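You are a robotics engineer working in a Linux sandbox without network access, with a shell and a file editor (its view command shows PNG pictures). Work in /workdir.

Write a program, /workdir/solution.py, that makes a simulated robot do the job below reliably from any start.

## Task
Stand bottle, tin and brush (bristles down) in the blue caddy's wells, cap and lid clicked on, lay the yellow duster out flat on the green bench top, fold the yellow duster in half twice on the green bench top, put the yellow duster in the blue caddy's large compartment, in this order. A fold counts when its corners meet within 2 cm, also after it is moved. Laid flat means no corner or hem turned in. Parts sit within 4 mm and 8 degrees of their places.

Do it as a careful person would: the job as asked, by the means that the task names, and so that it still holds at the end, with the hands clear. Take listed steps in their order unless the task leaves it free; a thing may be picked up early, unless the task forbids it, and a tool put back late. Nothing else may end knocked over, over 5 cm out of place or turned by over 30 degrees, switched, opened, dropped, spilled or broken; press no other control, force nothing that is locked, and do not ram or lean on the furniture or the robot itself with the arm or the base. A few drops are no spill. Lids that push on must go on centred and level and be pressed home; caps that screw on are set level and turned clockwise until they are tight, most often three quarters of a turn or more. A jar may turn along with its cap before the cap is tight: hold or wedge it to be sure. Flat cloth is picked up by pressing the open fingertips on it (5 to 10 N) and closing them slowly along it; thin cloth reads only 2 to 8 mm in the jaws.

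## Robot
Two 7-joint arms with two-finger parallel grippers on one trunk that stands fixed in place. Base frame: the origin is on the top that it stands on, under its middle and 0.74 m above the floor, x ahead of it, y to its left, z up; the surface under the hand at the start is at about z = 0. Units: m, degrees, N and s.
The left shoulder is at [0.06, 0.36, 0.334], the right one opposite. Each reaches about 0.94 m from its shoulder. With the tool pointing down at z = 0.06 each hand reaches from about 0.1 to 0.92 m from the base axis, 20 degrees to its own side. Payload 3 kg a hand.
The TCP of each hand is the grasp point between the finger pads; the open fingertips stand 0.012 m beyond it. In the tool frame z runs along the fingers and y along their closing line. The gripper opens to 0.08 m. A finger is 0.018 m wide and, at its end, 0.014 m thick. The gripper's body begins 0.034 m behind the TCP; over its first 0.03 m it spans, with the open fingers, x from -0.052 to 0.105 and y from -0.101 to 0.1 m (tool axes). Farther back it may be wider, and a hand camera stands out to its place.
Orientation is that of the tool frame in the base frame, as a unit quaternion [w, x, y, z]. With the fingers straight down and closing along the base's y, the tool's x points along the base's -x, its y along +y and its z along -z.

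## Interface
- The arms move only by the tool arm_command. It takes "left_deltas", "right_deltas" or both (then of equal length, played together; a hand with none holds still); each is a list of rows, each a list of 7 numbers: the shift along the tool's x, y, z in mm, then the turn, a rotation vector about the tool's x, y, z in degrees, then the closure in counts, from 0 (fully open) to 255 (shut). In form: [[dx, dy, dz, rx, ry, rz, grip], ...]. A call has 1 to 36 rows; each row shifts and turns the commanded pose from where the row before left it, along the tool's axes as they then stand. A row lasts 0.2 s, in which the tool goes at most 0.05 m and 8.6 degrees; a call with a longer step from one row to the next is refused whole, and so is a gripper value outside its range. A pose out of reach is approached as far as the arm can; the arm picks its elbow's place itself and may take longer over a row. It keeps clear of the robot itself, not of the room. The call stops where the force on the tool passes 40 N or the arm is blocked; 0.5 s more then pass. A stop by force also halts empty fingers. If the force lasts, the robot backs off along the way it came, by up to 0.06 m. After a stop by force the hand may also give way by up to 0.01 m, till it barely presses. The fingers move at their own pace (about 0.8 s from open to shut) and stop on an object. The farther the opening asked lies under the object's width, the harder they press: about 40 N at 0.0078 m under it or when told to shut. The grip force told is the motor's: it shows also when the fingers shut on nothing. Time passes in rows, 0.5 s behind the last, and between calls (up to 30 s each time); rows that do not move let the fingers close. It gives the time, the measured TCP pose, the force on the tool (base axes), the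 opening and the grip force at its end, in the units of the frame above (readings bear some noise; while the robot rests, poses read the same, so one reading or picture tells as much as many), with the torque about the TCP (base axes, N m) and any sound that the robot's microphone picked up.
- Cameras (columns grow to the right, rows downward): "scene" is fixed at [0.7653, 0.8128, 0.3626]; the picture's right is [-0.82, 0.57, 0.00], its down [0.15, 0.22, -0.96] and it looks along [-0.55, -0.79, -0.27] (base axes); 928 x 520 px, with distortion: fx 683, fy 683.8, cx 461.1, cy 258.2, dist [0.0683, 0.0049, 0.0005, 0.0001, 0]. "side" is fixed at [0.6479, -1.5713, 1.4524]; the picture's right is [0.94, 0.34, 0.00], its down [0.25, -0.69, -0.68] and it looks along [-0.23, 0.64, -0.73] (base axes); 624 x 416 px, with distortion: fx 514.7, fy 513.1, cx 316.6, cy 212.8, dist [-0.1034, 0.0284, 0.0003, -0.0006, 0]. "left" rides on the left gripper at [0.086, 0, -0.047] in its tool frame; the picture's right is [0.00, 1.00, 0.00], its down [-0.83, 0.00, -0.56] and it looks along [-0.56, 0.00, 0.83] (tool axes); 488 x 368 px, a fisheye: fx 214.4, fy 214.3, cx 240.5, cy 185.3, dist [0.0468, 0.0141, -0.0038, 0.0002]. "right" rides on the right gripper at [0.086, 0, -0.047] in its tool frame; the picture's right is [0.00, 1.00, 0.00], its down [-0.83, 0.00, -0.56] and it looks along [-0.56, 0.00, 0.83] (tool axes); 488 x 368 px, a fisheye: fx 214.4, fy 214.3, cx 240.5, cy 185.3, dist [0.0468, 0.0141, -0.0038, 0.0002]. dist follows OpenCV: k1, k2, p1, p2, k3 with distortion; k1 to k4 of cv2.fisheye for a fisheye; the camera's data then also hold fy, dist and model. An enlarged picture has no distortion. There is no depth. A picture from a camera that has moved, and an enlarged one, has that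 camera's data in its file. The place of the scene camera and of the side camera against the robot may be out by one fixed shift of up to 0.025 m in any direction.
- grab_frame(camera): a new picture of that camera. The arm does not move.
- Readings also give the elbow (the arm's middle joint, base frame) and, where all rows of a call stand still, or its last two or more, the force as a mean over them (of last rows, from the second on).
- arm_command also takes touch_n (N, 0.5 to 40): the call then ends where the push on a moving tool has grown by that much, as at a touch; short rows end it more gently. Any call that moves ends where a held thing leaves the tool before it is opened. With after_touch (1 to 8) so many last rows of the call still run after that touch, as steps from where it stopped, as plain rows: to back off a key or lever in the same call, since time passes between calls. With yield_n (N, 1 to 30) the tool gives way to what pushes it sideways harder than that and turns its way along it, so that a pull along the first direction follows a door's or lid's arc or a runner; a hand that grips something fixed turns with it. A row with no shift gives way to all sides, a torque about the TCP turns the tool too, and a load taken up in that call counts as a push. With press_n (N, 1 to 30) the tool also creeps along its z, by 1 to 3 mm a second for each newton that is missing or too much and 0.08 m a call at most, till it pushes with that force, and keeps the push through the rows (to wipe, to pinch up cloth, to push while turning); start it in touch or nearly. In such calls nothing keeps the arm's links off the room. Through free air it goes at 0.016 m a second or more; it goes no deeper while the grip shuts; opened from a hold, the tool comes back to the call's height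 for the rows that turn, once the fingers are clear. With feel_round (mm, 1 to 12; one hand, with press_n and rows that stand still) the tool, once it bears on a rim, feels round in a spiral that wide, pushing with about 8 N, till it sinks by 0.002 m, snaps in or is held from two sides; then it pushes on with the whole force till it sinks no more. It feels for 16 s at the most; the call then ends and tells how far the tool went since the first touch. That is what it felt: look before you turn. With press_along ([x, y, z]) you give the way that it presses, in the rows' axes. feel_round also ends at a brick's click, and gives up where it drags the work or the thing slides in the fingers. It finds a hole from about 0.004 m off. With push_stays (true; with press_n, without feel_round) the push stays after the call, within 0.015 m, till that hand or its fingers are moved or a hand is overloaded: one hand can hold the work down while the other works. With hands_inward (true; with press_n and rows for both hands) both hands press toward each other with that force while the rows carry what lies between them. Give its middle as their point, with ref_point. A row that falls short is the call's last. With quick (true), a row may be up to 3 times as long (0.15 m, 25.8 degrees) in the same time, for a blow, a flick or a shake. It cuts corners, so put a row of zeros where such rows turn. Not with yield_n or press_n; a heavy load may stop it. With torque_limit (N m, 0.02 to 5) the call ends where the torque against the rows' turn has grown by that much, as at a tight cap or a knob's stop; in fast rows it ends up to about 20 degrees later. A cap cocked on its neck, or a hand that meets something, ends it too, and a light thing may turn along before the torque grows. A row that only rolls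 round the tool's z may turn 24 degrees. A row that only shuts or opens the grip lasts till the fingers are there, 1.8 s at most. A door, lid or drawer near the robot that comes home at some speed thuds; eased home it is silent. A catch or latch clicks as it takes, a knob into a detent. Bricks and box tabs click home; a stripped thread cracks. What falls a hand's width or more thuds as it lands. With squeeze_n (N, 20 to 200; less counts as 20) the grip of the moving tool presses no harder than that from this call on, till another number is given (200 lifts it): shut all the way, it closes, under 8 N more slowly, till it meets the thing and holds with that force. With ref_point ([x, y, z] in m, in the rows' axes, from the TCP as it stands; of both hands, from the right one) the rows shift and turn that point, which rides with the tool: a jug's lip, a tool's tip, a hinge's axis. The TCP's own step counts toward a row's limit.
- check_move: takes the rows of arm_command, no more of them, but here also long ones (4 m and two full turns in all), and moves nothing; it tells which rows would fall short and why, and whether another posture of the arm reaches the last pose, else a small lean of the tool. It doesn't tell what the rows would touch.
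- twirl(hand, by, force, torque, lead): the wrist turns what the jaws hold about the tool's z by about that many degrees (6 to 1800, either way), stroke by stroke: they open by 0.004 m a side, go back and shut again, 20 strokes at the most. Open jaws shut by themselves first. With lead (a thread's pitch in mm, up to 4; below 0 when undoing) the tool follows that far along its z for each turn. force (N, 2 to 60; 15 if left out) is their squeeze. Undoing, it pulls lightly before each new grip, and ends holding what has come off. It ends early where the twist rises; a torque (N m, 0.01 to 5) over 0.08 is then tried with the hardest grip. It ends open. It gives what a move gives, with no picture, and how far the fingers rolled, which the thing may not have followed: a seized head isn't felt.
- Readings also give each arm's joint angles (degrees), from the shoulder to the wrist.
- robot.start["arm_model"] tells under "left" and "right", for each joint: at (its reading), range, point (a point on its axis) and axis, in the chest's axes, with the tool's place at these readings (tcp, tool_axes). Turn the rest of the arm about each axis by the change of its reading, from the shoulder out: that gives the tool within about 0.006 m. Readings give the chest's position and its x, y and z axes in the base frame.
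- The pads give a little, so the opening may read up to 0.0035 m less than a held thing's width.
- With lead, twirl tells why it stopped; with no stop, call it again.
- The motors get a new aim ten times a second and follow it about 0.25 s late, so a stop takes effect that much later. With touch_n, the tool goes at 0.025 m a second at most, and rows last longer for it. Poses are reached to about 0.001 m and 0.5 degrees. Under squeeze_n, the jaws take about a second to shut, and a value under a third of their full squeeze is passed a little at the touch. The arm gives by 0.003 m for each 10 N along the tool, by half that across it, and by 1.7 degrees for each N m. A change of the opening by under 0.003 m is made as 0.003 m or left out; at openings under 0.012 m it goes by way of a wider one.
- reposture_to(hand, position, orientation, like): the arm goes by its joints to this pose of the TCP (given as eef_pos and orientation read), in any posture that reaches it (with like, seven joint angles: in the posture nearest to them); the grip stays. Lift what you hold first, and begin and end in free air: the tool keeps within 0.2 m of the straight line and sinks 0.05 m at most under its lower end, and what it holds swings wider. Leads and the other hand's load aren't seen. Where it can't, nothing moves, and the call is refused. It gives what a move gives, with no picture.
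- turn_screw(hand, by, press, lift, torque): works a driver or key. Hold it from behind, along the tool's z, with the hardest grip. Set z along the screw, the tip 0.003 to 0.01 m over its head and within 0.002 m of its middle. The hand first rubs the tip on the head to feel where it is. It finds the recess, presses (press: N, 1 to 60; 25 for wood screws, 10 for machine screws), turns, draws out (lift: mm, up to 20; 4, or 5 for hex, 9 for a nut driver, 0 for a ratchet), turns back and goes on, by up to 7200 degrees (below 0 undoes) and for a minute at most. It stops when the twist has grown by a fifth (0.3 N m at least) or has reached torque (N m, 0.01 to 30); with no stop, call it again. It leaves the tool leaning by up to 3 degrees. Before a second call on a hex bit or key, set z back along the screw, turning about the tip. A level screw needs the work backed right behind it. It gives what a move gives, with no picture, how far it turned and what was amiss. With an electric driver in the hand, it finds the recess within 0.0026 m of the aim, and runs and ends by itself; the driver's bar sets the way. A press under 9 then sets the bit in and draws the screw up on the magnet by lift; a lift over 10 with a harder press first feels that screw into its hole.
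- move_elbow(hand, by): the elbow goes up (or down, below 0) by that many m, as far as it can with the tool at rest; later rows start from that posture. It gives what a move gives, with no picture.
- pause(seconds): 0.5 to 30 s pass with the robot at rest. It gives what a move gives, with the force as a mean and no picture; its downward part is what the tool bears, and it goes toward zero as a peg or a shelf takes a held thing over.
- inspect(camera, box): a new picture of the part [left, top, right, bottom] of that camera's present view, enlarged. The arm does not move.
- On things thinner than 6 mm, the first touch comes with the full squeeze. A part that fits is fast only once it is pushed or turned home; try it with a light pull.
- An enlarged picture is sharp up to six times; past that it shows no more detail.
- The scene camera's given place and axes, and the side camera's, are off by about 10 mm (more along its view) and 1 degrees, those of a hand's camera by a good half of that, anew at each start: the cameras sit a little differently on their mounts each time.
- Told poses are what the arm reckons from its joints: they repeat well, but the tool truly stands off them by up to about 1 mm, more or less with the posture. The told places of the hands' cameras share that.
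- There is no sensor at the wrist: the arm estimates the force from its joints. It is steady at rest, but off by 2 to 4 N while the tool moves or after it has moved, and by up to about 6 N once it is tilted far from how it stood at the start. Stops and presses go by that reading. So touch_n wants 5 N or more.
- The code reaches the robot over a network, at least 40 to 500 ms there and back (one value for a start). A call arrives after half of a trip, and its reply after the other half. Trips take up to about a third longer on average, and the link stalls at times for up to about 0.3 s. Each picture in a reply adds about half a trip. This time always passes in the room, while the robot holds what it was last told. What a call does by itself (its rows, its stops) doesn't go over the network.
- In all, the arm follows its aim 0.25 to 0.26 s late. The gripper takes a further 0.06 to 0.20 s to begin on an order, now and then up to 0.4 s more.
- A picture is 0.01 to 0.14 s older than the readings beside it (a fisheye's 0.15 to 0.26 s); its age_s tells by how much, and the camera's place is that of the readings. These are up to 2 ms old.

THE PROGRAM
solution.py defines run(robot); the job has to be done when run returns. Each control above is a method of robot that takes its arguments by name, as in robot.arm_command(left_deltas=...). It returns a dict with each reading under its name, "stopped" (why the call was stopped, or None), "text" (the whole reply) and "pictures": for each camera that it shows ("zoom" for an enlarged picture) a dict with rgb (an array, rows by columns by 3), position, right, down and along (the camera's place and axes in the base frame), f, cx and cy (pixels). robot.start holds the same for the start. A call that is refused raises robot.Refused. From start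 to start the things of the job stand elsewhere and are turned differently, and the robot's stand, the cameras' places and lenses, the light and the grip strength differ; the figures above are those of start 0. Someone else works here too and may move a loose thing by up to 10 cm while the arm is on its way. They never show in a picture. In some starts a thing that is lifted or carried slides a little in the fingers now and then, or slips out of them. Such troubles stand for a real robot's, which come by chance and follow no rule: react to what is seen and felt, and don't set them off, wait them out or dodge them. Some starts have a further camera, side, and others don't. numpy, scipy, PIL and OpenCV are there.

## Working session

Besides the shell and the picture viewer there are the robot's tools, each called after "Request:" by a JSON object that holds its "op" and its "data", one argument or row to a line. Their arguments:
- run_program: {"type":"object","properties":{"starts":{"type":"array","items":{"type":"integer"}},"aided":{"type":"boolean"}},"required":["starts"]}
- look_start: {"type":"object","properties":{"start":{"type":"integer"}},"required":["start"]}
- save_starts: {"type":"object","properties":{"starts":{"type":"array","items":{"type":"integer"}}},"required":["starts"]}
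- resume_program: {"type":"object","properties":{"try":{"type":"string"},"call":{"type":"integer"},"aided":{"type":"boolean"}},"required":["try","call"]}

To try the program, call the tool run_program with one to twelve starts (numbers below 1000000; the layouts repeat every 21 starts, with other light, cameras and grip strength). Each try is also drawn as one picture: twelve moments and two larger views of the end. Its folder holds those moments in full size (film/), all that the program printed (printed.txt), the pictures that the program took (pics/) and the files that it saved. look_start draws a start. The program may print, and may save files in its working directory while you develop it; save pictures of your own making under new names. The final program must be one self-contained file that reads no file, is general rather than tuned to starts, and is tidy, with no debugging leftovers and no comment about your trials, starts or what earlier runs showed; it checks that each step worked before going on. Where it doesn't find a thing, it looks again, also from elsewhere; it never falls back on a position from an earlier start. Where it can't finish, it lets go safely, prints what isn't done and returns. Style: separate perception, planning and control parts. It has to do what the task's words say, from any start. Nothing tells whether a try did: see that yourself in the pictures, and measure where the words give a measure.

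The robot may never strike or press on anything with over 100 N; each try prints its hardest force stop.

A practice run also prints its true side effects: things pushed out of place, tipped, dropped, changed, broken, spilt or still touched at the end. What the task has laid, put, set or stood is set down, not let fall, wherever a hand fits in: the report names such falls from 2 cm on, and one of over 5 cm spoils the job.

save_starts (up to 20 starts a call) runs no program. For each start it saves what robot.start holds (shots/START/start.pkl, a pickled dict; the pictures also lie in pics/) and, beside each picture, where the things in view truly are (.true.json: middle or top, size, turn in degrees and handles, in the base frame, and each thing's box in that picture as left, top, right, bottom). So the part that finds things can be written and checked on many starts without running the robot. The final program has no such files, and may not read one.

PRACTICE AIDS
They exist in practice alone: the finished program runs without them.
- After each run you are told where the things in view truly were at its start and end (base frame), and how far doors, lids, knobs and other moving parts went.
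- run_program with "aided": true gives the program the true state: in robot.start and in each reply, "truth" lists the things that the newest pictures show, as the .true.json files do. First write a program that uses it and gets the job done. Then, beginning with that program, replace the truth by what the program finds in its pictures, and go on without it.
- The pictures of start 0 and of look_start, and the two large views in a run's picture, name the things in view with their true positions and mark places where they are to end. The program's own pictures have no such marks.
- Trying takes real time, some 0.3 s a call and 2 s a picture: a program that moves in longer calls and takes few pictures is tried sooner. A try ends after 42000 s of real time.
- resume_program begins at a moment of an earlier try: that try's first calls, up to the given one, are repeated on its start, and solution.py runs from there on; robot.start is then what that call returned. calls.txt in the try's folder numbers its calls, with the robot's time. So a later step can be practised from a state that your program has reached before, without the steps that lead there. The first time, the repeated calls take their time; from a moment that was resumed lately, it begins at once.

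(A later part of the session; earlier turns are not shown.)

```bash
cd /workdir && cat src/e_job.py
```

```text
# ======================================================================================
# The job
# ======================================================================================

class Stuck(Exception):
    """A step that can't be finished."""


class Station:
    """The robot at its bench: finds things and keeps track of them."""
    PARKED = Pose(-0.125, 0.75, 0.293, 0, 5), (45, -40, -70, 135, -45, 70, -45)
    LOOKOUTS = ((0.40, 0.20, 0.42, 100), (0.12, 0.20, 0.36, 150), (0.62, 0.10, 0.42, 60), (0.50, -0.10, 0.42, 20))
    OUTLOOK = (0.17, 0.07), (0.66, 0.28)        # the camera can circle any point between these

    def __init__(self, robot):
        self.arms = Arms(robot)
        self.eye = Eye(robot, self.arms)
        self.scene = Scene({hand: self.arms.shoulder(hand) for hand in HANDS})

    @property
    def here(self):
        return self.arms.pose('right')

    def go(self, path, pace=BRISK, **options):
        return self.arms.move({'right': path}, pace, **options)

    def rise(self, z=0.16):
        return self.here.z > z - 0.01 or self.go(self.here.but(z=z), FAST)

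    def travel(self, pose):
        """Takes the empty right hand to a pose in free air."""
        self.rise()
        path = [pose.but(z=max(pose.z, 0.16)), pose]
        return self.go(path, FAST, rest=1) or (self.arms.swing_out('right', path[0]) and self.go(pose, rest=1))

    def stage(self, point, anew=False):
        """Puts the hand short of a point, in an easy posture and with the point in the camera's view."""
        yaw = self.scene.easy_yaw(point)
        u, v = point[:2] - (0.12 if point[0] < 0.15 else 0.0) * heading(yaw)
        self.rise()
        if anew or length(self.here.point[:2] - (u, v)) > 0.2:
            self.arms.swing_out('right', Pose(u, max(v, 0.2) if u < 0.15 else v, 0.17, yaw, -15), 35)

    def lookouts(self):
        for lookout in self.LOOKOUTS:
            if self.travel(self.eye.over(*lookout)):
                yield self.eye.look()

    def get_ready(self):
        """Clears the left arm away, finds the caddy and calibrates the hand's camera on it."""
        self.arms.swing('left', *self.PARKED)
        for overview in self.lookouts():
            self.eye.cast = overview.cast = bench_tint(overview)
            caddy = find_caddy(overview)
            if caddy is None:
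                continue
            well, pictures = seat_of('tin', caddy).point + 0.016 * UP, [overview]
            for turn_by in (-90, 0, 90):
                self.travel(Pose(well[0], well[1], 0.16, self.scene.easy_yaw(well) + turn_by, -8))
                pictures += [self.eye.look(), self.eye.zoom(well, 0.11)]
            self.eye.mount, self.scene.caddy, misfit = calibrate(pictures, caddy)
            if misfit < 0.0005:
                self.note_heap(overview)
                return
        raise Stuck('the caddy was not found')

    def note_heap(self, picture):
        outline = duster_outline(picture, 0.01)
        if outline is not None:
            middle = middle_of(outline)
            self.scene.duster = np.vstack([np.insert(middle + share * (outline - middle), 2, z, axis=1)
                                           for share, z in ((1.0, 0.03), (0.7, 0.07))])

    def update_caddy(self, picture):
        """Follows the caddy in a picture; False if it is no longer about where it was."""
        caddy = track_caddy(picture, self.scene.caddy)
        if caddy is None:
            rough = find_caddy(picture)
            caddy = track_caddy(picture, rough) if rough and abs(wrap(rough.yaw - self.scene.caddy.yaw)) < 45 else None
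        if caddy is not None:
            for name, place in self.scene.parts.items():
                if in_caddy(place.point, self.scene.caddy):
                    point = caddy.carry((place.point - self.scene.caddy.point) @ self.scene.caddy.axes)
                    self.scene.parts[name] = Place(*point, place.yaw + caddy.yaw - self.scene.caddy.yaw, *place[4:])
            self.scene.caddy = caddy
        return caddy is not None

    def see(self, names, point, radius=0.07):
        """Notes the places of those of the named parts that show about a point, and returns them."""
        seen = see_parts(self.eye.zoom(point, radius), names, self.scene.caddy)
        self.scene.parts.update(seen)
        return seen

    def watch(self, name, point):
        """Looks at a part till it keeps still; False if it doesn't show plainly."""
        for _ in range(4):
            before = self.scene.parts[name]
            if not self.see([name], point):
                return False
            if length(self.scene.parts[name].point - before.point) < 0.003:
                break
        return True

    def survey(self, names, picture):
        """Notes the places of the named parts, taking a close look at each patch of their colours in a picture."""
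        seen = {}
        for colour in dict.fromkeys(PARTS[name].colour for name in names):
            for _, spot in patches(picture, colour):
                wanted = [name for name in names if name not in seen]
                if any(PARTS[name].colour == colour for name in wanted):
                    seen.update(self.see(wanted, spot))
        return seen

    def study(self, name, part, picture):
        """Looks from four sides at each patch of a part's colour that the other parts don't account for."""
        known = [item for item in self.scene.parts.items() if item[0] != name]
        for _, spot in islice(patches(picture, part.colour, known), 3):
            toward = (picture.origin - spot)[:2]
            middle = np.clip(spot[:2] + toward * 0.06 / max(length(toward), 0.2), *self.OUTLOOK)
            yaw = self.scene.easy_yaw(np.append(middle, 0))
            views = [self.eye.zoom(spot, 0.08) for angle in (0, 90, 180, 270)
                     if self.travel(self.eye.over(*middle + 0.08 * heading(angle), 0.25, yaw))]
            place = agreed_place(views, name, self.scene.caddy) or fit_askew(views, name, part, spot, known)
            if place:
                self.scene.parts[name] = place
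                return True
        return False

    def sight_end(self, name):
        """Looks at the upper end of a cap or a lid that leans or lies, to tell whether it is the open one."""
        place = self.scene.parts[name]
        middle = middle_of_part(name, place)
        u, v, _ = middle + 0.12 * np.copysign(1, place.up[2]) * place.up
        if self.travel(self.eye.over(u, v, 0.22, self.scene.easy_yaw(middle))):
            self.scene.parts[name] = right_way_round(self.eye.zoom(middle, 0.04), name, place)

    def search(self, name, others):
        """Looks for a part, first from where the hand is and then all over the bench."""
        for part in GUISES[name]:
            for picture in chain([self.eye.look()], self.lookouts()):
                self.update_caddy(picture)
                if name in self.survey([name, *others], picture) or self.study(name, part, picture):
                    return
        raise Stuck(f'the {name} was not found')

    def clear_hands(self):
        """Sets down whatever the hands hold and lifts them clear."""
        for hand in HANDS:
            if self.arms.aim[hand].gap < 0.01 and self.arms.bear([hand]):
                self.arms.move({hand: self.arms.pose(hand).but(z=0.012)}, SLOW, touch_n=8)
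            pose = self.arms.pose(hand).but(gap=min(0.08, self.arms.gap(hand) + PLAY))
            if pose.z < 0.15:
                self.arms.move({hand: [pose, pose.but(z=0.16)]})


class Packer:
    """Stands the parts in the caddy and clicks the cap and the lid on."""

    def __init__(self, station):
        self.station, self.arms, self.eye, self.scene = station, station.arms, station.eye, station.scene
        self.go = station.go
        self.loose = list(PARTS)

    def pack(self, name):
        misses = 0
        for _ in range(12):
            if name not in self.scene.parts:
                self.station.search(name, self.loose)
            grasp = self.approach(name, misses)
            misses = 0 if grasp and self.pick(name, grasp) else misses + 1
            if misses:
                continue
            if not self.scene.parts[name].upright:
                self.put_by(name, grasp)
            elif self.seat(name, grasp) and self.is_seated(name):
                return self.loose.remove(name)
        raise Stuck(f'the {name} could not be put in its place')

    def hover(self, name, grasp):
        top = self.scene.parts[name].carry(PARTS[name].hull)[:, 2].max()
        return grasp.but(z=top + 0.045)

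    def approach(self, name, misses):
        """Brings the hand over a part and sights it from there.  Returns the grasp, or None.
        A part that is askew is tried another way after each miss."""
        for attempt in range(3):
            self.station.stage(self.scene.parts[name].point, anew=attempt == 1)
            self.station.survey([other for other in self.loose if other != name or self.scene.parts[name].upright],
                                self.eye.look())
            if PARTS[name].host and abs(self.scene.parts[name].up[2]) < 0.9:
                self.station.sight_end(name)
            first = 0 if self.scene.parts[name].upright else 3 * (misses % 3)
            grasp = next((grasp for grasp in islice(grasps(name, self.scene), first, first + 8 * (attempt + 1))
                          if self.arms.can_move({'right': [grasp.but(z=0.15), self.hover(name, grasp), grasp]})), None)
            if grasp is None:
                continue
            hover = self.hover(name, grasp)
            self.go([hover.but(z=max(hover.z + 0.02, 0.12)), hover], rest=1)
            if not self.scene.parts[name].upright:
                return grasp
            if self.station.watch(name, grasp.point - 0.01 * UP):
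                place = self.scene.parts[name]
                aim = grasp_of(name, place, grasp.yaw, grasp.pitch)
                if place.upright and length(aim.point - grasp.point) < 0.02 and abs(aim.yaw - grasp.yaw) < 25:
                    return aim
                continue
            self.station.rise()
            if not self.station.study(name, PARTS[name], self.eye.look()):
                break
        del self.scene.parts[name]
        self.station.rise()
        return None

    def holds(self, grasp):
        return -0.005 < self.arms.gap('right') - (grasp.gap - PLAY) < 0.003

    def pick(self, name, grasp):
        """Lowers the jaws round a part, by feel where it leans on something, and lifts it a little."""
        above = grasp.shifted(*-0.025 * grasp.but(pitch=0).axes[:, 2])
        if self.scene.parts[name].upright:
            arrived = self.go([above.but(z=self.station.here.z), grasp], STEADY)
        else:
            self.go([above.but(z=self.station.here.z), above], STEADY)
            if not self.go(grasp, SLOW, touch_n=8):
                self.go(self.station.here.shifted(dz=0.002))
            arrived = self.station.here.z < grasp.z + 0.012
        shut = self.station.here.but(gap=0.0)
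        return arrived and self.go([shut, shut.shifted(dz=0.012)], STEADY) and self.holds(grasp) or self.give_up(name)

    def give_up(self, name):
        """Leaves a part to be looked for and taken afresh."""
        self.station.clear_hands()
        self.scene.parts.pop(name, None)
        return False

    def carry(self, name, grasp, target, height):
        """Carries the held part until its foot is at a height over a target: low over the bench if the arm
        can follow, or else high up and into another posture.  Returns the pose that sets it there."""
        hold, options = hold_of(grasp, self.scene.parts[name]), settings(name, self.scene, grasp, target)
        for lift, setting in product((0.0, 0.05), dict.fromkeys(options)):
            above = setting.shifted(dz=height - target.z)
            route = carry_route(name, self.scene, hold, grasp.gap - PLAY, self.station.here, above)
            route = [pose.shifted(dz=lift) for pose in route[:-1]] + route[-1:]
            if self.arms.can_move({'right': route + [setting]}):
                return setting if self.go(route, STEADY, rest=1) and self.holds(grasp) else None
        for setting in dict.fromkeys(reversed(options)):
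            above = setting.shifted(dz=height - target.z)
            self.go(self.station.here.but(z=0.21), STEADY)
            if (self.holds(grasp) and self.station.here.z > 0.19 and self.arms.swing_out('right', above.but(z=0.21))
                    and self.arms.can_move({'right': [above, setting]})):
                return setting if self.go(above, STEADY, rest=1) and self.holds(grasp) else None
        return None

    def seat(self, name, grasp):
        """Carries the held part to its seat, feels it in and lets go."""
        part, before = PARTS[name], seat_of(name, self.scene.caddy)
        setting = self.carry(name, grasp, before, part.mouth + 0.024)
        if setting is None:
            return self.put_by(name, grasp)
        self.station.update_caddy(self.eye.look())
        seat = seat_of(name, self.scene.caddy)
        aim = setting.shifted(*seat.point - before.point).but(yaw=setting.yaw + seat.yaw - before.yaw)
        above = aim.but(z=self.station.here.z)
        self.arms.sounds = ''
        self.go([above, aim.shifted(dz=part.mouth - part.seat + 0.012)], STEADY)
        touched = not self.go(aim.shifted(dz=-0.006), SLOW, touch_n=8)
        if not self.holds(grasp):
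            return self.give_up(name)
        if touched and not self.clicked() and self.station.here.z > aim.z + (0.003 if part.host else 0.008):
            self.arms.press('right', 20 if part.host else 9, 5, feel_round=4)
        if touched and part.host and not self.clicked():
            self.arms.press('right', 20, 6)
        if not self.clicked() and (self.station.here.z > aim.z + (0.005 if part.host else 0.012) or part.host and not touched):
            self.go(above, rest=1)
            return self.put_by(name, grasp)
        self.scene.parts[name] = seat
        opened = self.station.here.but(gap=grasp.gap - 0.004)
        self.go([opened, opened.but(z=0.16)], rest=1)
        return not part.host or self.press_home(name, seat, aim)

    def clicked(self):
        return 'snap' in self.arms.sounds

    def press_home(self, name, seat, setting):
        """Presses with the shut fingertips on a cap or a lid that has not clicked yet.  Returns whether it has."""
        thumb = thumb_on(name, seat, setting)
        if not self.clicked():
            self.go([thumb.but(z=0.16), thumb.shifted(dz=0.006)], STEADY)
            self.arms.press('right', 30, 9)
            if not self.clicked():
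                self.go(self.station.here.shifted(dz=-0.016), SLOW, rest=2)
            self.go(thumb.but(z=0.16), rest=1)
        return self.clicked()

    def put_by(self, name, grasp):
        """Sets the held part on the bare bench, to be taken afresh."""
        for target in resting_places(name, self.scene, grasp, self.station.here.point):
            setting = self.holds(grasp) and self.carry(name, grasp, target, 0.012)
            if setting:
                self.go(setting.shifted(dz=-0.003), SLOW, touch_n=6)
                self.go(self.station.here.but(gap=grasp.gap - 0.004))
                break
        return self.give_up(name)

    def is_seated(self, name):
        """Looks whether a part stands where it belongs.  A click tells more than the picture does."""
        self.station.update_caddy(self.eye.look())
        seat = seat_of(name, self.scene.caddy)
        del self.scene.parts[name]
        if not (self.station.see([name], seat.point + 0.03 * UP) or self.station.survey([name], self.eye.look())):
            self.station.search(name, ())
        place = self.scene.parts[name]
        return abs(place.up[2]) > 0.99 and length(
            middle_of_part(name, place) - middle_of_part(name, seat)) < (0.02 if PARTS[name].host else 0.004)
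```

```bash
cd /workdir && cat src/c_plan.py
```

```text
# ======================================================================================
# Planning
# ======================================================================================

def underside(x, y, z, step=0.006):
    """Points that fill a level rectangle."""
    xs, ys = (np.linspace(*span, int((span[1] - span[0]) / step) + 2) for span in (x, y))
    return np.array([(a, b, z) for a in xs for b in ys])


HAND_BODY = np.vstack([underside((-0.026, 0.026), (-0.101, 0.101), -0.036),
                       underside((-0.033, 0.033), (-0.101, 0.101), -0.075, 0.02),
                       underside((-0.052, -0.026), (-0.02, 0.02), -0.034),
                       underside((-0.052, -0.05), (-0.02, 0.02), -0.07),
                       underside((0.072, 0.105), (-0.014, 0.014), -0.036),
                       underside((-0.05, 0.05), (-0.05, 0.05), -0.13, 0.025)])
FINGER = np.vstack([underside((-0.009, 0.009), (0.0, 0.014), 0.012), underside((-0.011, 0.011), (0.014, 0.026), -0.02)])


def hand_points(pose):
    finger = FINGER + [0, pose.gap / 2, 0]
    return pose.point + np.vstack([HAND_BODY, finger, finger * [1, -1, 1]]) @ pose.axes.T


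class Relief:
    """A height map of the things on the bench, each grown sideways by a margin."""
    CELL = 0.002
    CORNER = np.array([BENCH[0] - 0.2, BENCH[2] - 0.2])

    def __init__(self, solids, margin):
        self.heights = np.zeros((600, 800), np.float32)
        levels = [(z, points[points[:, 2] > z - 0.002]) for points in solids for z in np.unique(points[:, 2].round(3))]
        for z, points in sorted(levels, key=lambda level: level[0]):
            outline = cv2.convexHull(self.cells(points).astype(np.int32))
            cv2.fillConvexPoly(self.heights, outline, float(z))
            cv2.polylines(self.heights, [outline], True, float(z), int(2 * margin / self.CELL) + 1)

    def cells(self, points):
        return np.clip(np.round((points[:, :2] - self.CORNER) / self.CELL).astype(int), 0, (799, 599))

    def room(self, points):
        """By how much points could sink before one of them meets something."""
        column, row = self.cells(points).T
        return (points[:, 2] - self.heights[row, column]).min()


class Scene:
    """What was last seen on the bench."""

    def __init__(self, shoulders):
        self.shoulders, self.shoulder = shoulders, shoulders['right']
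        self.columns = [(point[:2], 0.07) for point in shoulders.values()] + [(np.zeros(2), 0.05)]
        self.caddy, self.duster, self.parts = None, None, {}

    def relief(self, margin, without=None, hollow=False):
        solids = [place.carry(PARTS[name].hull) for name, place in self.parts.items() if name != without]
        solids += [self.caddy.carry(piece) for piece in (CADDY_PIECES if hollow else [corners(*CADDY_HALF, CADDY_RIM)])]
        solids += [] if self.duster is None else [self.duster]
        return Relief(solids, margin)

    def camera_is_clear(self, pose):
        """Whether the hand's camera keeps off the arms' bases and the post between them."""
        camera = (pose.point + pose.axes @ (0.09, 0, -0.05))[:2]
        return all(length(camera - middle) > radius + 0.02 for middle, radius in self.columns)

    def crowding(self, point, hand):
        """By how much a hand is too near to the robot's own parts, or to the bench's edge."""
        gaps = [length(hand[::4, :2] - middle).min() - radius - 0.015 for middle, radius in self.columns]
        gaps += [length((point - self.shoulder)[:2]) - 0.31, 0.0 if on_bench(point, 0.05) else -0.05]
        return -sum(min(gap, 0.0) for gap in gaps)

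    def easy_yaw(self, point):
        """The middle of the right hand's range of yaw at a point."""
        return wrap(bearing(point - self.shoulder), 60) + 45


Hold = namedtuple('Hold', 'shift axes')     # a held part's frame in the hand's
PLAY = 0.016                                # by how much the jaws open wider than a part
RIGHTING = 45                               # the most that the hand leans to stand a part up


def hold_of(pose, place):
    return Hold((place.point - pose.point) @ pose.axes, pose.axes.T @ place.axes)


def held_points(name, hold, pose):
    return pose.point + (hold.shift + PARTS[name].hull @ hold.axes.T) @ pose.axes.T


def tip_drop(pitch):
    """How far the fingertips reach below the grasp point."""
    return 0.012 * np.cos(np.radians(pitch)) + 0.009 * abs(np.sin(np.radians(pitch)))


def grasp_of(name, place, yaw, pitch):
    """The pose, with about that yaw, that takes an upright part."""
    part = PARTS[name]
    yaw = wrap(place.yaw, yaw, 180) if name == 'brush' else yaw
    return Pose(place.u, place.v, place.z + part.grip, yaw, pitch, 0, part.width + PLAY)


def grasps(name, scene):
    """Poses that take a part, the best first."""
    return filter(scene.camera_is_clear, (upright_grasps if scene.parts[name].upright else askew_grasps)(name, scene))


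def upright_grasps(name, scene):
    """Poses that take an upright part without touching its neighbours, the easiest first."""
    place, relief = scene.parts[name], scene.relief(0.003, name)
    turns = (0, 90, -90) if name == 'brush' else (0, -25, 25, -55, 55, -85, 85, -115, -150)
    poses = dict.fromkeys(grasp_of(name, place, scene.easy_yaw(place.point) + turn_by, pitch)
                          for turn_by in turns for pitch in (-15, -21, 0, 15))
    return (pose for pose in poses if relief.room(hand_points(pose)) > 0.0)


def bite(name, line):
    """How jaws that close along a line, given in a part's own axes, meet the part: how far they
    are from square to it, its width between them, and the heights at which they can take it."""
    part, (x, y, z) = PARTS[name], np.abs(line)
    if name == 'brush':
        ways = [(x, 0.070, (0.025,)), (y, part.width, (0.025,)), (z, part.height, (0.017,))]
    elif name == 'bottle':
        ways = [(np.hypot(x, y), part.width, (part.grip, 0.035))]
    else:
        ways = [(np.hypot(x, y), part.width, (0.7 * part.height, 0.3 * part.height)), (z, part.height, (part.height / 2,))]
    square, width, heights = max(ways)
    return np.degrees(np.arccos(min(square, 1.0))), width, heights


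def askew_grasps(name, scene):
    """Poses that take a part however it leans or lies.  The best have the jaws square to it, as deep
    as the things around it let them go, and the hand leaning over its top, ready to stand it up."""
    place, easy = scene.parts[name], scene.easy_yaw(scene.parts[name].point)
    for_fingers, for_body = scene.relief(0.001, name, hollow=True), scene.relief(0.003, hollow=True)

    def options(yaw):
        for pitch, roll in product((-15, 0, 15, 30, RIGHTING), (0, -15, 15, -30, 30)):
            pose = Pose(0.0, 0.0, 0.0, yaw, pitch, roll)
            slant, width, heights = bite(name, pose.axes[:, 1] @ place.axes)
            if slant > (25 if width < 0.06 else 8):
                continue
            pose = pose.but(gap=width + PLAY)
            cost = slant / 3 + abs(roll) / 15 + abs(yaw - easy) / 90 + max(angle_between(-pose.axes[:, 2], place.up), 15) / 6
            body, fingers = np.split(hand_points(pose), [len(HAND_BODY)])
            for height, aside, back in product(heights, (0.0, -0.005, 0.005), (0.0, 0.004, 0.008)):
                point = place.carry([0, 0, height]) + pose.axes @ (aside, 0, -back)
                room = min(for_body.room(body + point) - 0.002, for_fingers.room(fingers + point) - 0.001, 0.0)
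                yield cost + 250 * (abs(aside) + back) + 0.3 * heights.index(height) - 3000 * room, pose.shifted(*point)

    best = (min(options(easy + turn_by), default=None) for turn_by in range(-150, 151, 10))
    return [pose for _, pose in sorted(filter(None, best))]


def setting_of(name, hold, target, *attitude):
    """The pose with this yaw, pitch and roll that rests a held part at a target, with the jaws shut."""
    pose = Pose(0.0, 0.0, 0.0, *attitude, 0.0)
    return pose.shifted(*(target.point - pose.axes @ hold.shift)[:2], target.z - held_points(name, hold, pose)[:, 2].min())


def body_points(pose):
    return pose.point + HAND_BODY @ pose.axes.T


def resting_lean(name, hold, target):
    """The hand's pitch and roll at which a part that is held askew, once let go, comes to rest
    as the target leans, or else standing, lying or upside down, whichever is first in reach."""
    tilts = {lean: angle_between(Pose(0, 0, 0, 0, *lean).axes @ hold.axes[:, 2], UP)
             for lean in product(range(-RIGHTING, RIGHTING + 1, 3), (0, -30, 30))
             if body_points(setting_of(name, hold, target, 0, *lean))[:, 2].min() > 0.005}
    tipping = bearing((PARTS[name].height, PARTS[name].width))
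    for goal, slack in ((0, 0.8 * tipping), (90, 0.6 * (90 - tipping)), (180, 0)) if target.upright else ((target.tilt, 0),):
        lean = min(tilts, key=lambda lean: abs(tilts[lean] - goal) + abs(lean[0]) / 30 + 0.7 * abs(lean[1]))
        if abs(tilts[lean] - goal) < slack:
            break
    return lean


def settings(name, scene, grasp, target):
    """Poses with room for the hand that set a part, taken at `grasp`, down at a target: two with the least turning,
    then the easiest for the arm.  A part that has to be laid down is laid so that the hand can stand it up next."""
    place, easy, relief = scene.parts[name], scene.easy_yaw(target.point), scene.relief(0.006, name, hollow=True)
    hold = hold_of(grasp, place)
    lean = (grasp.pitch, 0.0) if place.upright else resting_lean(name, hold, target)
    top = Pose(0, 0, 0, 0, *lean).axes @ hold.axes[:, 2]
    if not target.upright:
        yaws = [wrap(target.yaw - bearing(top), easy)]
    elif name == 'brush' and place.upright:
        yaws = [wrap(grasp.yaw - place.yaw + target.yaw + flip, easy) for flip in (0, 180)]
    else:
        yaws = [grasp.yaw] + [wrap(target.yaw + yaw, easy) for yaw in range(0, 360, 15)]

    def cost(pose, liked):
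        poses, turning = [pose], abs(pose.yaw - liked)
        if abs(top[2]) < 0.6:
            yaw = wrap(pose.yaw + bearing(top), easy)
            poses.append(Pose(*target.point[:2] + 0.7 * PARTS[name].height * heading(yaw), 0.025, yaw, RIGHTING))
            turning += 3 * max(abs(yaw - easy) - 70, 0)
        return turning - 1e5 * sum(min(0.0, relief.room(body_points(pose)) - 0.009) for pose in poses)

    options = [setting_of(name, hold, target, yaw, *lean) for yaw in yaws if abs(yaw - easy) < 140]
    return [pose for liked, count in ((grasp.yaw, 2), (easy, 1))
            for pose in sorted(options, key=lambda pose: cost(pose, liked))[:count]]


def carry_route(name, scene, hold, width, start, end):
    """The route that carries a part lowest over the bench while the arm keeps well off the robot."""
    relief = scene.relief(0.012, name)
    relief.heights[relief.heights > 0] += 0.01
    side = np.cross(UP, unit((end.point - start.point) * [1, 1, 0]))
    share = np.linspace(0, 1, int(length(end.point - start.point) / 0.03) + 4)
    swerves = np.linspace(-0.18, 0.18, 25)
    bends = 6 * (swerves[:, None] - swerves) ** 2 + (np.abs(swerves[:, None] - swerves) > 0.035)
    totals, stations, choices = np.where(np.abs(swerves) < 1e-6, 0.0, 1e3), [], []
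    for done in share:
        pose = Pose(0.0, 0.0, 0.0, *(np.interp(done, (0.2, 0.95), ends) for ends in zip(start[3:6], end[3:6])), 0.0)
        hand = hand_points(pose.but(gap=width))
        load = np.vstack([hand, held_points(name, hold, pose)])
        points = (start.point + done * (end.point - start.point) + np.outer(swerves, side)) * [1, 1, 0]
        needs = np.array([0.014 - relief.room(load + point) for point in points])
        costs = needs + [4 * scene.crowding(point, hand + point) for point in points]
        stations.append([pose.but(u=u, v=v, z=z) for (u, v, _), z in zip(points, needs)])
        choices.append((totals + bends).argmin(axis=1))
        totals = costs + ((totals + bends).min(axis=1) if done else totals)
    lane, route = len(swerves) // 2, []
    for station, choice in zip(stations[::-1], choices[::-1]):
        route.insert(0, station[lane])
        lane = choice[lane]
    needs = np.array([pose.z for pose in route])
    needs[[0, -1]] = np.maximum(needs[[0, -1]], (start.z, end.z))
    apart = np.abs(np.arange(len(needs))[:, None] - np.arange(len(needs)))
    heights = (needs - 0.015 * np.maximum(apart - 1, 0)).max(axis=1)
    return [pose.but(z=z) for pose, z in zip(route, heights)] + [end]


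def thumb_on(name, seat, setting):
    """The pose that rests the shut fingertips on the middle of a seated part."""
    tip = setting.axes @ (-0.009 * np.sign(setting.pitch), 0, 0.012)
    return setting.shifted(*seat.carry([0, 0, PARTS[name].height]) - tip - setting.point)


def resting_places(name, scene, grasp, near):
    """Bare spots of the bench with room for the hand all round, the nearest first.  The lid can't
    stand on its edge, so half way through turning it over it is leant against the caddy's wall."""
    if name == 'lid' and 90 < angle_between(-grasp.axes[:, 2], scene.parts[name].up) < 145:
        return [Place(*scene.caddy.carry([-CADDY_HALF[0] - 0.014, COMPARTMENT[1], 0]), scene.caddy.yaw, 113)]
    relief = scene.relief(0.004, name)
    spots = [np.array([u, v, 0.0]) for u in np.arange(0.1, 0.8, 0.03) for v in np.arange(-0.05, 0.38, 0.03)]
    free = [spot for spot in spots if length((spot - scene.shoulder)[:2]) > 0.33
            and all(length(spot[:2] - middle) > radius + 0.125 for middle, radius in scene.columns)
            and relief.room(spot + lathe((0.02, 0.001), (0.06, 0.001), (0.1, 0.001), (0.125, 0.03))) > 0]
    return [Place(*spot, scene.caddy.yaw) for spot in sorted(free, key=lambda spot: length(spot - near))[:30:10]]


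# ---- the duster

# A way to lay held cloth down.  end: where the hands' middle ends;  way: the bearing that they lead it along
# profile: from the hang on, how far short of the end they are, and how high;  lean: how far the fingers point back
# pitches: each hand's, which keep the forearms apart
Lay = namedtuple('Lay', 'end way profile lean pitches')

WHOLE = ((0.29, 0.33), (0.28, 0.285), (0.235, 0.225), (0.10, 0.08), (0.037, 0.025), (0.0, 0.0165))
HALVED = ((0.245, 0.17), (0.235, 0.156), (0.165, 0.137), (0.115, 0.124), (0.08, 0.104), (0.045, 0.07), (0.02, 0.035), (0.0, 0.027))
Lays = namedtuple('Lays', 'spot spreads fold')
TOWARD_LEFT = heading(135)
INSET = 0.013

# Openings of the jaws that hold so many layers of the duster lightly.
FOUR_LAYERS, EIGHT_LAYERS = 0.0035, 0.009
# The second fold: how much of the strip's end the jaws gather, and the arc (share of the way, height) that they take.
GATHER = 0.036
ARC = ((0.02, 0.03), (0.11, 0.06), (0.29, 0.095), (0.5, 0.112), (0.72, 0.095), (0.9, 0.055), (1.0, 0.025))
# Stowing: how far short of its end the hand is, how high, and how far its fingers point ahead.  Pointing ahead
# keeps the bend at the jaws as it was in the pinch, so that the top layer is not drawn out.
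OVER_WALL = ((0.25, 0.05, 30), (0.19, 0.066, 33), (0.11, 0.064, 29), (0.05, 0.054, 22), (0.0, 0.042, 16), (0.0, 0.032, -5))


def plan_lays(caddy):
    """Where the duster is laid at each step: on clear bench beside the caddy, in both hands' reach."""
    spot = np.array([np.clip(caddy.carry(corners(*CADDY_HALF, 0))[:, 0].min() - 0.175, 0.25, 0.335), 0.26])
    crease = np.array([spot[0] - 0.015, np.clip(caddy.carry([*COMPARTMENT, 0])[1] + 0.05, 0.32, 0.385)])
    spreads = [Lay(spot + 0.135 * heading(way), way, WHOLE, 0, {'left': 0, 'right': -5}) for way in (90, -90)]
    return Lays(spot, spreads, Lay(crease, 90, HALVED, 25, {'left': 0, 'right': 0}))


def wrist_bend(pose, shoulder):
    """About how far the wrist is bent at a pose on the bench.  A straight wrist misreads forces."""
    away, lean = (pose.point - shoulder)[:2], np.degrees(pose.axes[:2, 2])
    return np.hypot(max(112 * (length(away) - 0.35) - 1.4 * lean @ unit(away), 0), lean @ left_of(unit(away)))


def hands_are_clear(poses):
    return len(poses) < 2 or cKDTree(hand_points(poses['left'])).query(hand_points(poses['right']))[0].min() > 0.010


def share_out(scene, *poses, hands=('right', 'left')):
    """Gives each pose to the hand on its side, leaning so that the wrists are bent and the hands
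    keep apart, with the fingertips just off the cloth.  None if the hands would meet."""
    leans = []
    for hand, pose in zip(hands, sorted(poses, key=lambda pose: pose.point[:2] @ TOWARD_LEFT)):
        yaw = wrap(pose.yaw, 135 if hand == 'right' else -45)
        options = [pose.but(z=pose.z + tip_drop(pitch), yaw=yaw, pitch=pitch) for pitch in (0, 5, -5, 10, -10, 15, -15)]
        leans.append([(abs(option.pitch - 1) + 4 * max(0, 15 - wrist_bend(option, scene.shoulders[hand])), option)
                      for option in options])
    choices = sorted(product(*leans), key=lambda choice: sum(cost for cost, _ in choice))
    return next(filter(hands_are_clear, (dict(zip(hands, [pose for _, pose in choice])) for choice in choices)), None)


def pinch_at(point, facing, gap, z=0.004):
    """A pinch whose jaws close across the direction that the back of the hand faces."""
    return Pose(point[0], point[1], z, bearing(facing), 0.0, 0.0, gap)


def tip_pinch(tip, toward, straight):
    """A narrow tip is taken across its width; a corner by the hem that leads toward the other hand,
    and a little way along it where that hem runs straight from hand to hand."""
    if tip.angle < 60:
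        inward = unit(tip.legs.sum(axis=0))
        return pinch_at(tip.point + 0.015 * inward, inward, 0.06)
    hem, other = sorted(tip.legs, key=lambda leg: -leg @ toward)
    hem, inset = (unit(toward), 0.04) if straight else (hem, INSET)
    inward = left_of(hem) * np.sign(left_of(hem) @ other)
    return pinch_at(tip.point + inset * hem + 0.012 * inward, hem, 0.05)


def spreading_grips(scene, outline, led):
    """Pinches to hang the duster from, each with the spacing for the hang: first the two ends of a
    straight hem, then two tips that stick out of the heap, and last any one part that sticks out.
    What trailed when the duster was last led along the bench is likelier to be a hem than a crease."""
    middle, options = middle_of(outline), []
    if in_caddy(np.append(middle, 0), scene.caddy):
        yield share_out(scene, pinch_at(middle, heading(scene.caddy.yaw + 90), 0.05, 0.012)), 0.0
    for a, b in combinations(find_tips(outline), 2):
        span, lead = b.point - a.point, 150 * ((a.point + b.point) / 2 - middle) @ led
        in_line = min((a.legs @ unit(span)).max(), -(b.legs @ unit(span)).min()) > 0.95
        flaw = abs(a.angle - 90) + abs(b.angle - 90)
        if in_line and flaw < 30 and 0.85 < length(span) / DUSTER_SIDE < 1.05:
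            options.append((flaw + lead + 0.4 * abs(wrap(bearing(span), 0, 180)), a, b, None))
        elif 0.1 < length(span) < 1.05 * DUSTER_SIDE:
            cost = sum(500 - 1000 * length(tip.point - middle) + 2 * max(0, tip.angle - 92) for tip in (a, b))
            options.append((cost + lead, a, b, 0.25))
    for _, a, b, spacing in sorted(options, key=lambda option: option[0]):
        grips = share_out(scene, *(tip_pinch(tip, other.point - tip.point, spacing is None) for tip, other in ((a, b), (b, a))))
        if grips:
            yield grips, spacing
    for point in (outline[np.argmax(length(outline - middle))], outline[np.argmax(outline[:, 0])]):
        inward = unit(middle - point)
        yield share_out(scene, pinch_at(point + 0.02 * inward, inward, 0.06)), 0.0


def is_spread(quad):
    """Whether the duster lies open, though a hem may stand up or a corner be turned in."""
    return quad.sides.min() > 0.84 * DUSTER_SIDE and quad.dent < 0.02


def is_flat(quad, slack=0.0):
    return quad.sides.min() > 0.953 * DUSTER_SIDE - slack and quad.dent < 0.008 + slack


def lies_handy(quad, spot):
    """Whether the duster lies near a spot and about square to the bench."""
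    return length(quad.corners.mean(axis=0) - spot) < 0.08 and abs(bearing(quad.corners[1] - quad.corners[0])) < 15


def is_folded(quad, times, slack=0.0):
    """Whether the outline is that of the duster folded in half so many times, with no layer sticking out."""
    shares = np.array([1.0 if times == 1 else 0.5, 0.5] * 2)
    excess = quad.sides - shares * DUSTER_SIDE
    return quad.dent < 0.015 + slack and excess.min() > -0.02 - slack and (excess - slack < (0.014, 0.007) * 2).all()


def in_compartment(outline, caddy):
    """Whether the duster is inside the compartment, and off the wall that it was drawn over."""
    inside = (outline - caddy.point[:2]) @ caddy.axes[:2, :2] - COMPARTMENT
    return (np.abs(inside).max(axis=0) < np.add(COMPARTMENT_HALF, 0.005)).all() and inside[:, 0].min() > 0.005 - COMPARTMENT_HALF[0]


def skew(quad):
    """By how much the first diagonal is longer than the second."""
    return length(quad.corners[2] - quad.corners[0]) - length(quad.corners[3] - quad.corners[1])


def corner_strokes(scene, quad, strokes):
    """For each hand, where its shut fingertips rest on one of the given corners, and that corner's stroke."""
    plan = {}
    for corner, stroke in strokes.items():
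        outward = unit(quad.corners[corner] - quad.corners[corner - 2])
        hand, point = 'left' if outward[0] < 0 else 'right', quad.corners[corner] - 0.035 * outward
        away, pitch = point - scene.shoulders[hand][:2], 5 if hand == 'left' else 15
        plan[hand] = Pose(*point, 0.004 + tip_drop(pitch), bearing(away), pitch, 0, 0.0), stroke
    return plan


def smoothing_strokes(scene, quad, led):
    """Strokes that draw the duster away from the hem that it was led by, so that this hem unrolls."""
    room = BENCH[3] + 0.005 - quad.corners[:, 1].max() if led[1] < 0 else np.inf
    stroke = -led * min(0.018 + DUSTER_SIDE - quad.sides.min(), 0.06, max(room, 0.01))
    return corner_strokes(scene, quad, {corner: stroke for corner in np.argsort(quad.corners @ led)[:2]})


def squaring_strokes(scene, quad):
    """Strokes that stretch the shorter diagonal."""
    stretch = 0.001 + 0.45 * abs(skew(quad))
    return corner_strokes(scene, quad, {corner: stretch * unit(quad.corners[corner] - quad.corners[corner - 2])
                                        for corner in ((1, 3) if skew(quad) > 0 else (0, 2))})


def crease_grips(scene, quad, way):
    """Pinches at the middles of two opposite hems, which hang the duster folded in half."""
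    a, b = (np.mean(side_toward(quad, way + side), axis=0) for side in (-90, 90))
    along = unit(b - a)
    return share_out(scene, pinch_at(a + 0.021 * along, along, 0.037), pinch_at(b - 0.021 * along, -along, 0.037))


def edge_pinch(edge, inward, facing, depth, z):
    """A pinch with one finger on the cloth and the other, tilted down to the bench, just beside its edge."""
    gap = depth + 0.006
    pinch = pinch_at(edge + (depth - gap / 2) * inward, facing, gap, z)
    return pinch.but(roll=-2.7 * np.sign(left_of(facing) @ inward))


def strip_end(outline, ends, outward):
    """The two points of the once folded duster's end that lie just inside its hems and its crease,
    given about where the corners of that end are."""
    points = []
    for corner, side, inset in zip(ends, (-1, 1), (0.020, 0.014)):
        near = outline[length(outline - corner) < max(0.04, 0.025 + length(outline - corner).min())]
        across = side * unit(ends[1] - ends[0])
        line = corner + (((near - corner) @ across).max() - inset) * across
        points.append(crossing(near, line, outward)[1])
    return np.array(points)


def end_grips(scene, outline, ends, along):
    """Pinches that gather both layers at the end of the once folded duster."""
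    hems, crease = strip_end(outline, ends, -along)
    return share_out(scene, edge_pinch(hems, along, -left_of(along), GATHER, 0.006),
                     edge_pinch(crease, along, left_of(along), GATHER, 0.006))


def folding_paths(held, far_end):
    """The hands' arcs that bring the gathered end down on the far one.  It is led a little past,
    since the upper half falls back when the folded duster is drawn along."""
    across = unit(far_end[1] - far_end[0])
    span = (held['left'].point - held['right'].point)[:2]
    first = far_end[0] - (GATHER - 0.0015) * left_of(across) - 0.004 * across
    goals, swing = {'right': first, 'left': first + length(span) * across}, bearing(across) - bearing(span)
    return {hand: [pose.shifted(*share * (goals[hand] - pose.point[:2])).but(
                z=z, yaw=pose.yaw + share * swing, roll=(1 - share) * pose.roll) for share, z in ARC]
            for hand, pose in held.items()}


def ironing_path(pose, along):
    """From where a hand set the gathered end down: it opens to give the pleat room, then strokes and presses it flat."""
    opening = [pose.shifted(*gap / 2 * along).but(gap=gap) for gap in (0.015, 0.03, 0.045)]
    behind, on_end = (pose.shifted(*way * along).but(gap=0.0, z=tip_drop(pose.pitch)) for way in (-0.015, GATHER - 0.012))
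    return [*opening, opening[-1].but(z=0.06), behind.but(z=0.06), behind.but(z=0.06), behind.shifted(dz=0.012),
            on_end.shifted(dz=0.011), *[on_end.shifted(dz=0.0025)] * 10, on_end.but(z=0.06)]


def bundle_grip(scene, outline, quad):
    """A pinch that gathers the twice folded duster's last crease, far from the loose corners, and the way that it sweeps."""
    hems, closed = side_toward(quad, 0)
    inward = left_of(unit(closed - hems))
    edge, _ = crossing(outline, closed - 0.034 * unit(closed - hems), inward)
    return share_out(scene, edge_pinch(edge, inward, closed - hems, 0.032, 0.009)), inward


def stowing_path(held, caddy):
    """Draws the folded duster over the caddy's wall, keeping its loose corners on the ground as long as may be."""
    way, end = heading(caddy.yaw), caddy.carry([COMPARTMENT[0] + 0.064, COMPARTMENT[1] + 0.022, 0])[:2]
    to_go, yaw = (end - held.point[:2]) @ way, np.clip(held.yaw, caddy.yaw + 84, caddy.yaw + 92)
    rest = [Pose(*(end - short * way), z, yaw, 5, roll, held.gap) for short, z, roll in OVER_WALL if short < max(to_go - 0.01, 0.01)]
    first = held.shifted(*0.006 * way).but(z=0.026, roll=12)
    return [first, first.shifted(*(rest[0].point - first.point) / 3).but(z=0.034, roll=24), *rest]


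def laying_paths(held, spacing, lay):
    """The hands' paths up to the hang, and from there down to where the cloth lies."""
    across = wrap(lay.way + 90, 135, 180)
    points = np.array([held[hand].point[:2] for hand in held])
    span = held['left'].point - held['right'].point if len(held) == 2 else np.zeros(2)
    before = np.array([*points.mean(axis=0), wrap(bearing(span), 135), length(span[:2])])
    after = np.array([*(lay.end - lay.profile[0][0] * heading(lay.way)), across,
                      before[3] + 0.003 if spacing is None else spacing])
    up, down = {}, {}
    for hand, pose in held.items():
        side, yaw = (0.5, across - 180) if hand == 'left' else (-0.5, across)
        pitch, roll = lay.pitches[hand], lay.lean * np.sin(np.radians(lay.way - yaw))
        up[hand] = [pose.but(z=0.06 if lay.profile is WHOLE else 0.13)]
        for done in (0.25, 0.5, 0.75, 1.0):
            u, v, angle, apart = before + done * (after - before)
            up[hand].append(Pose(*(np.array([u, v]) + side * apart * heading(angle)),
                                 np.interp(done, (0, 0.5), (up[hand][0].z, lay.profile[0][1])), pose.yaw + done * (yaw - pose.yaw),
                                 *[np.interp(done, (0.25, 1), ends) for ends in ((pose.pitch, pitch), (0, roll))], 0.0))
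        down[hand] = [up[hand][-1].shifted(*(lay.profile[0][0] - short) * heading(lay.way)).but(z=z)
                      for short, z in lay.profile[1:]]
    return up, down
```

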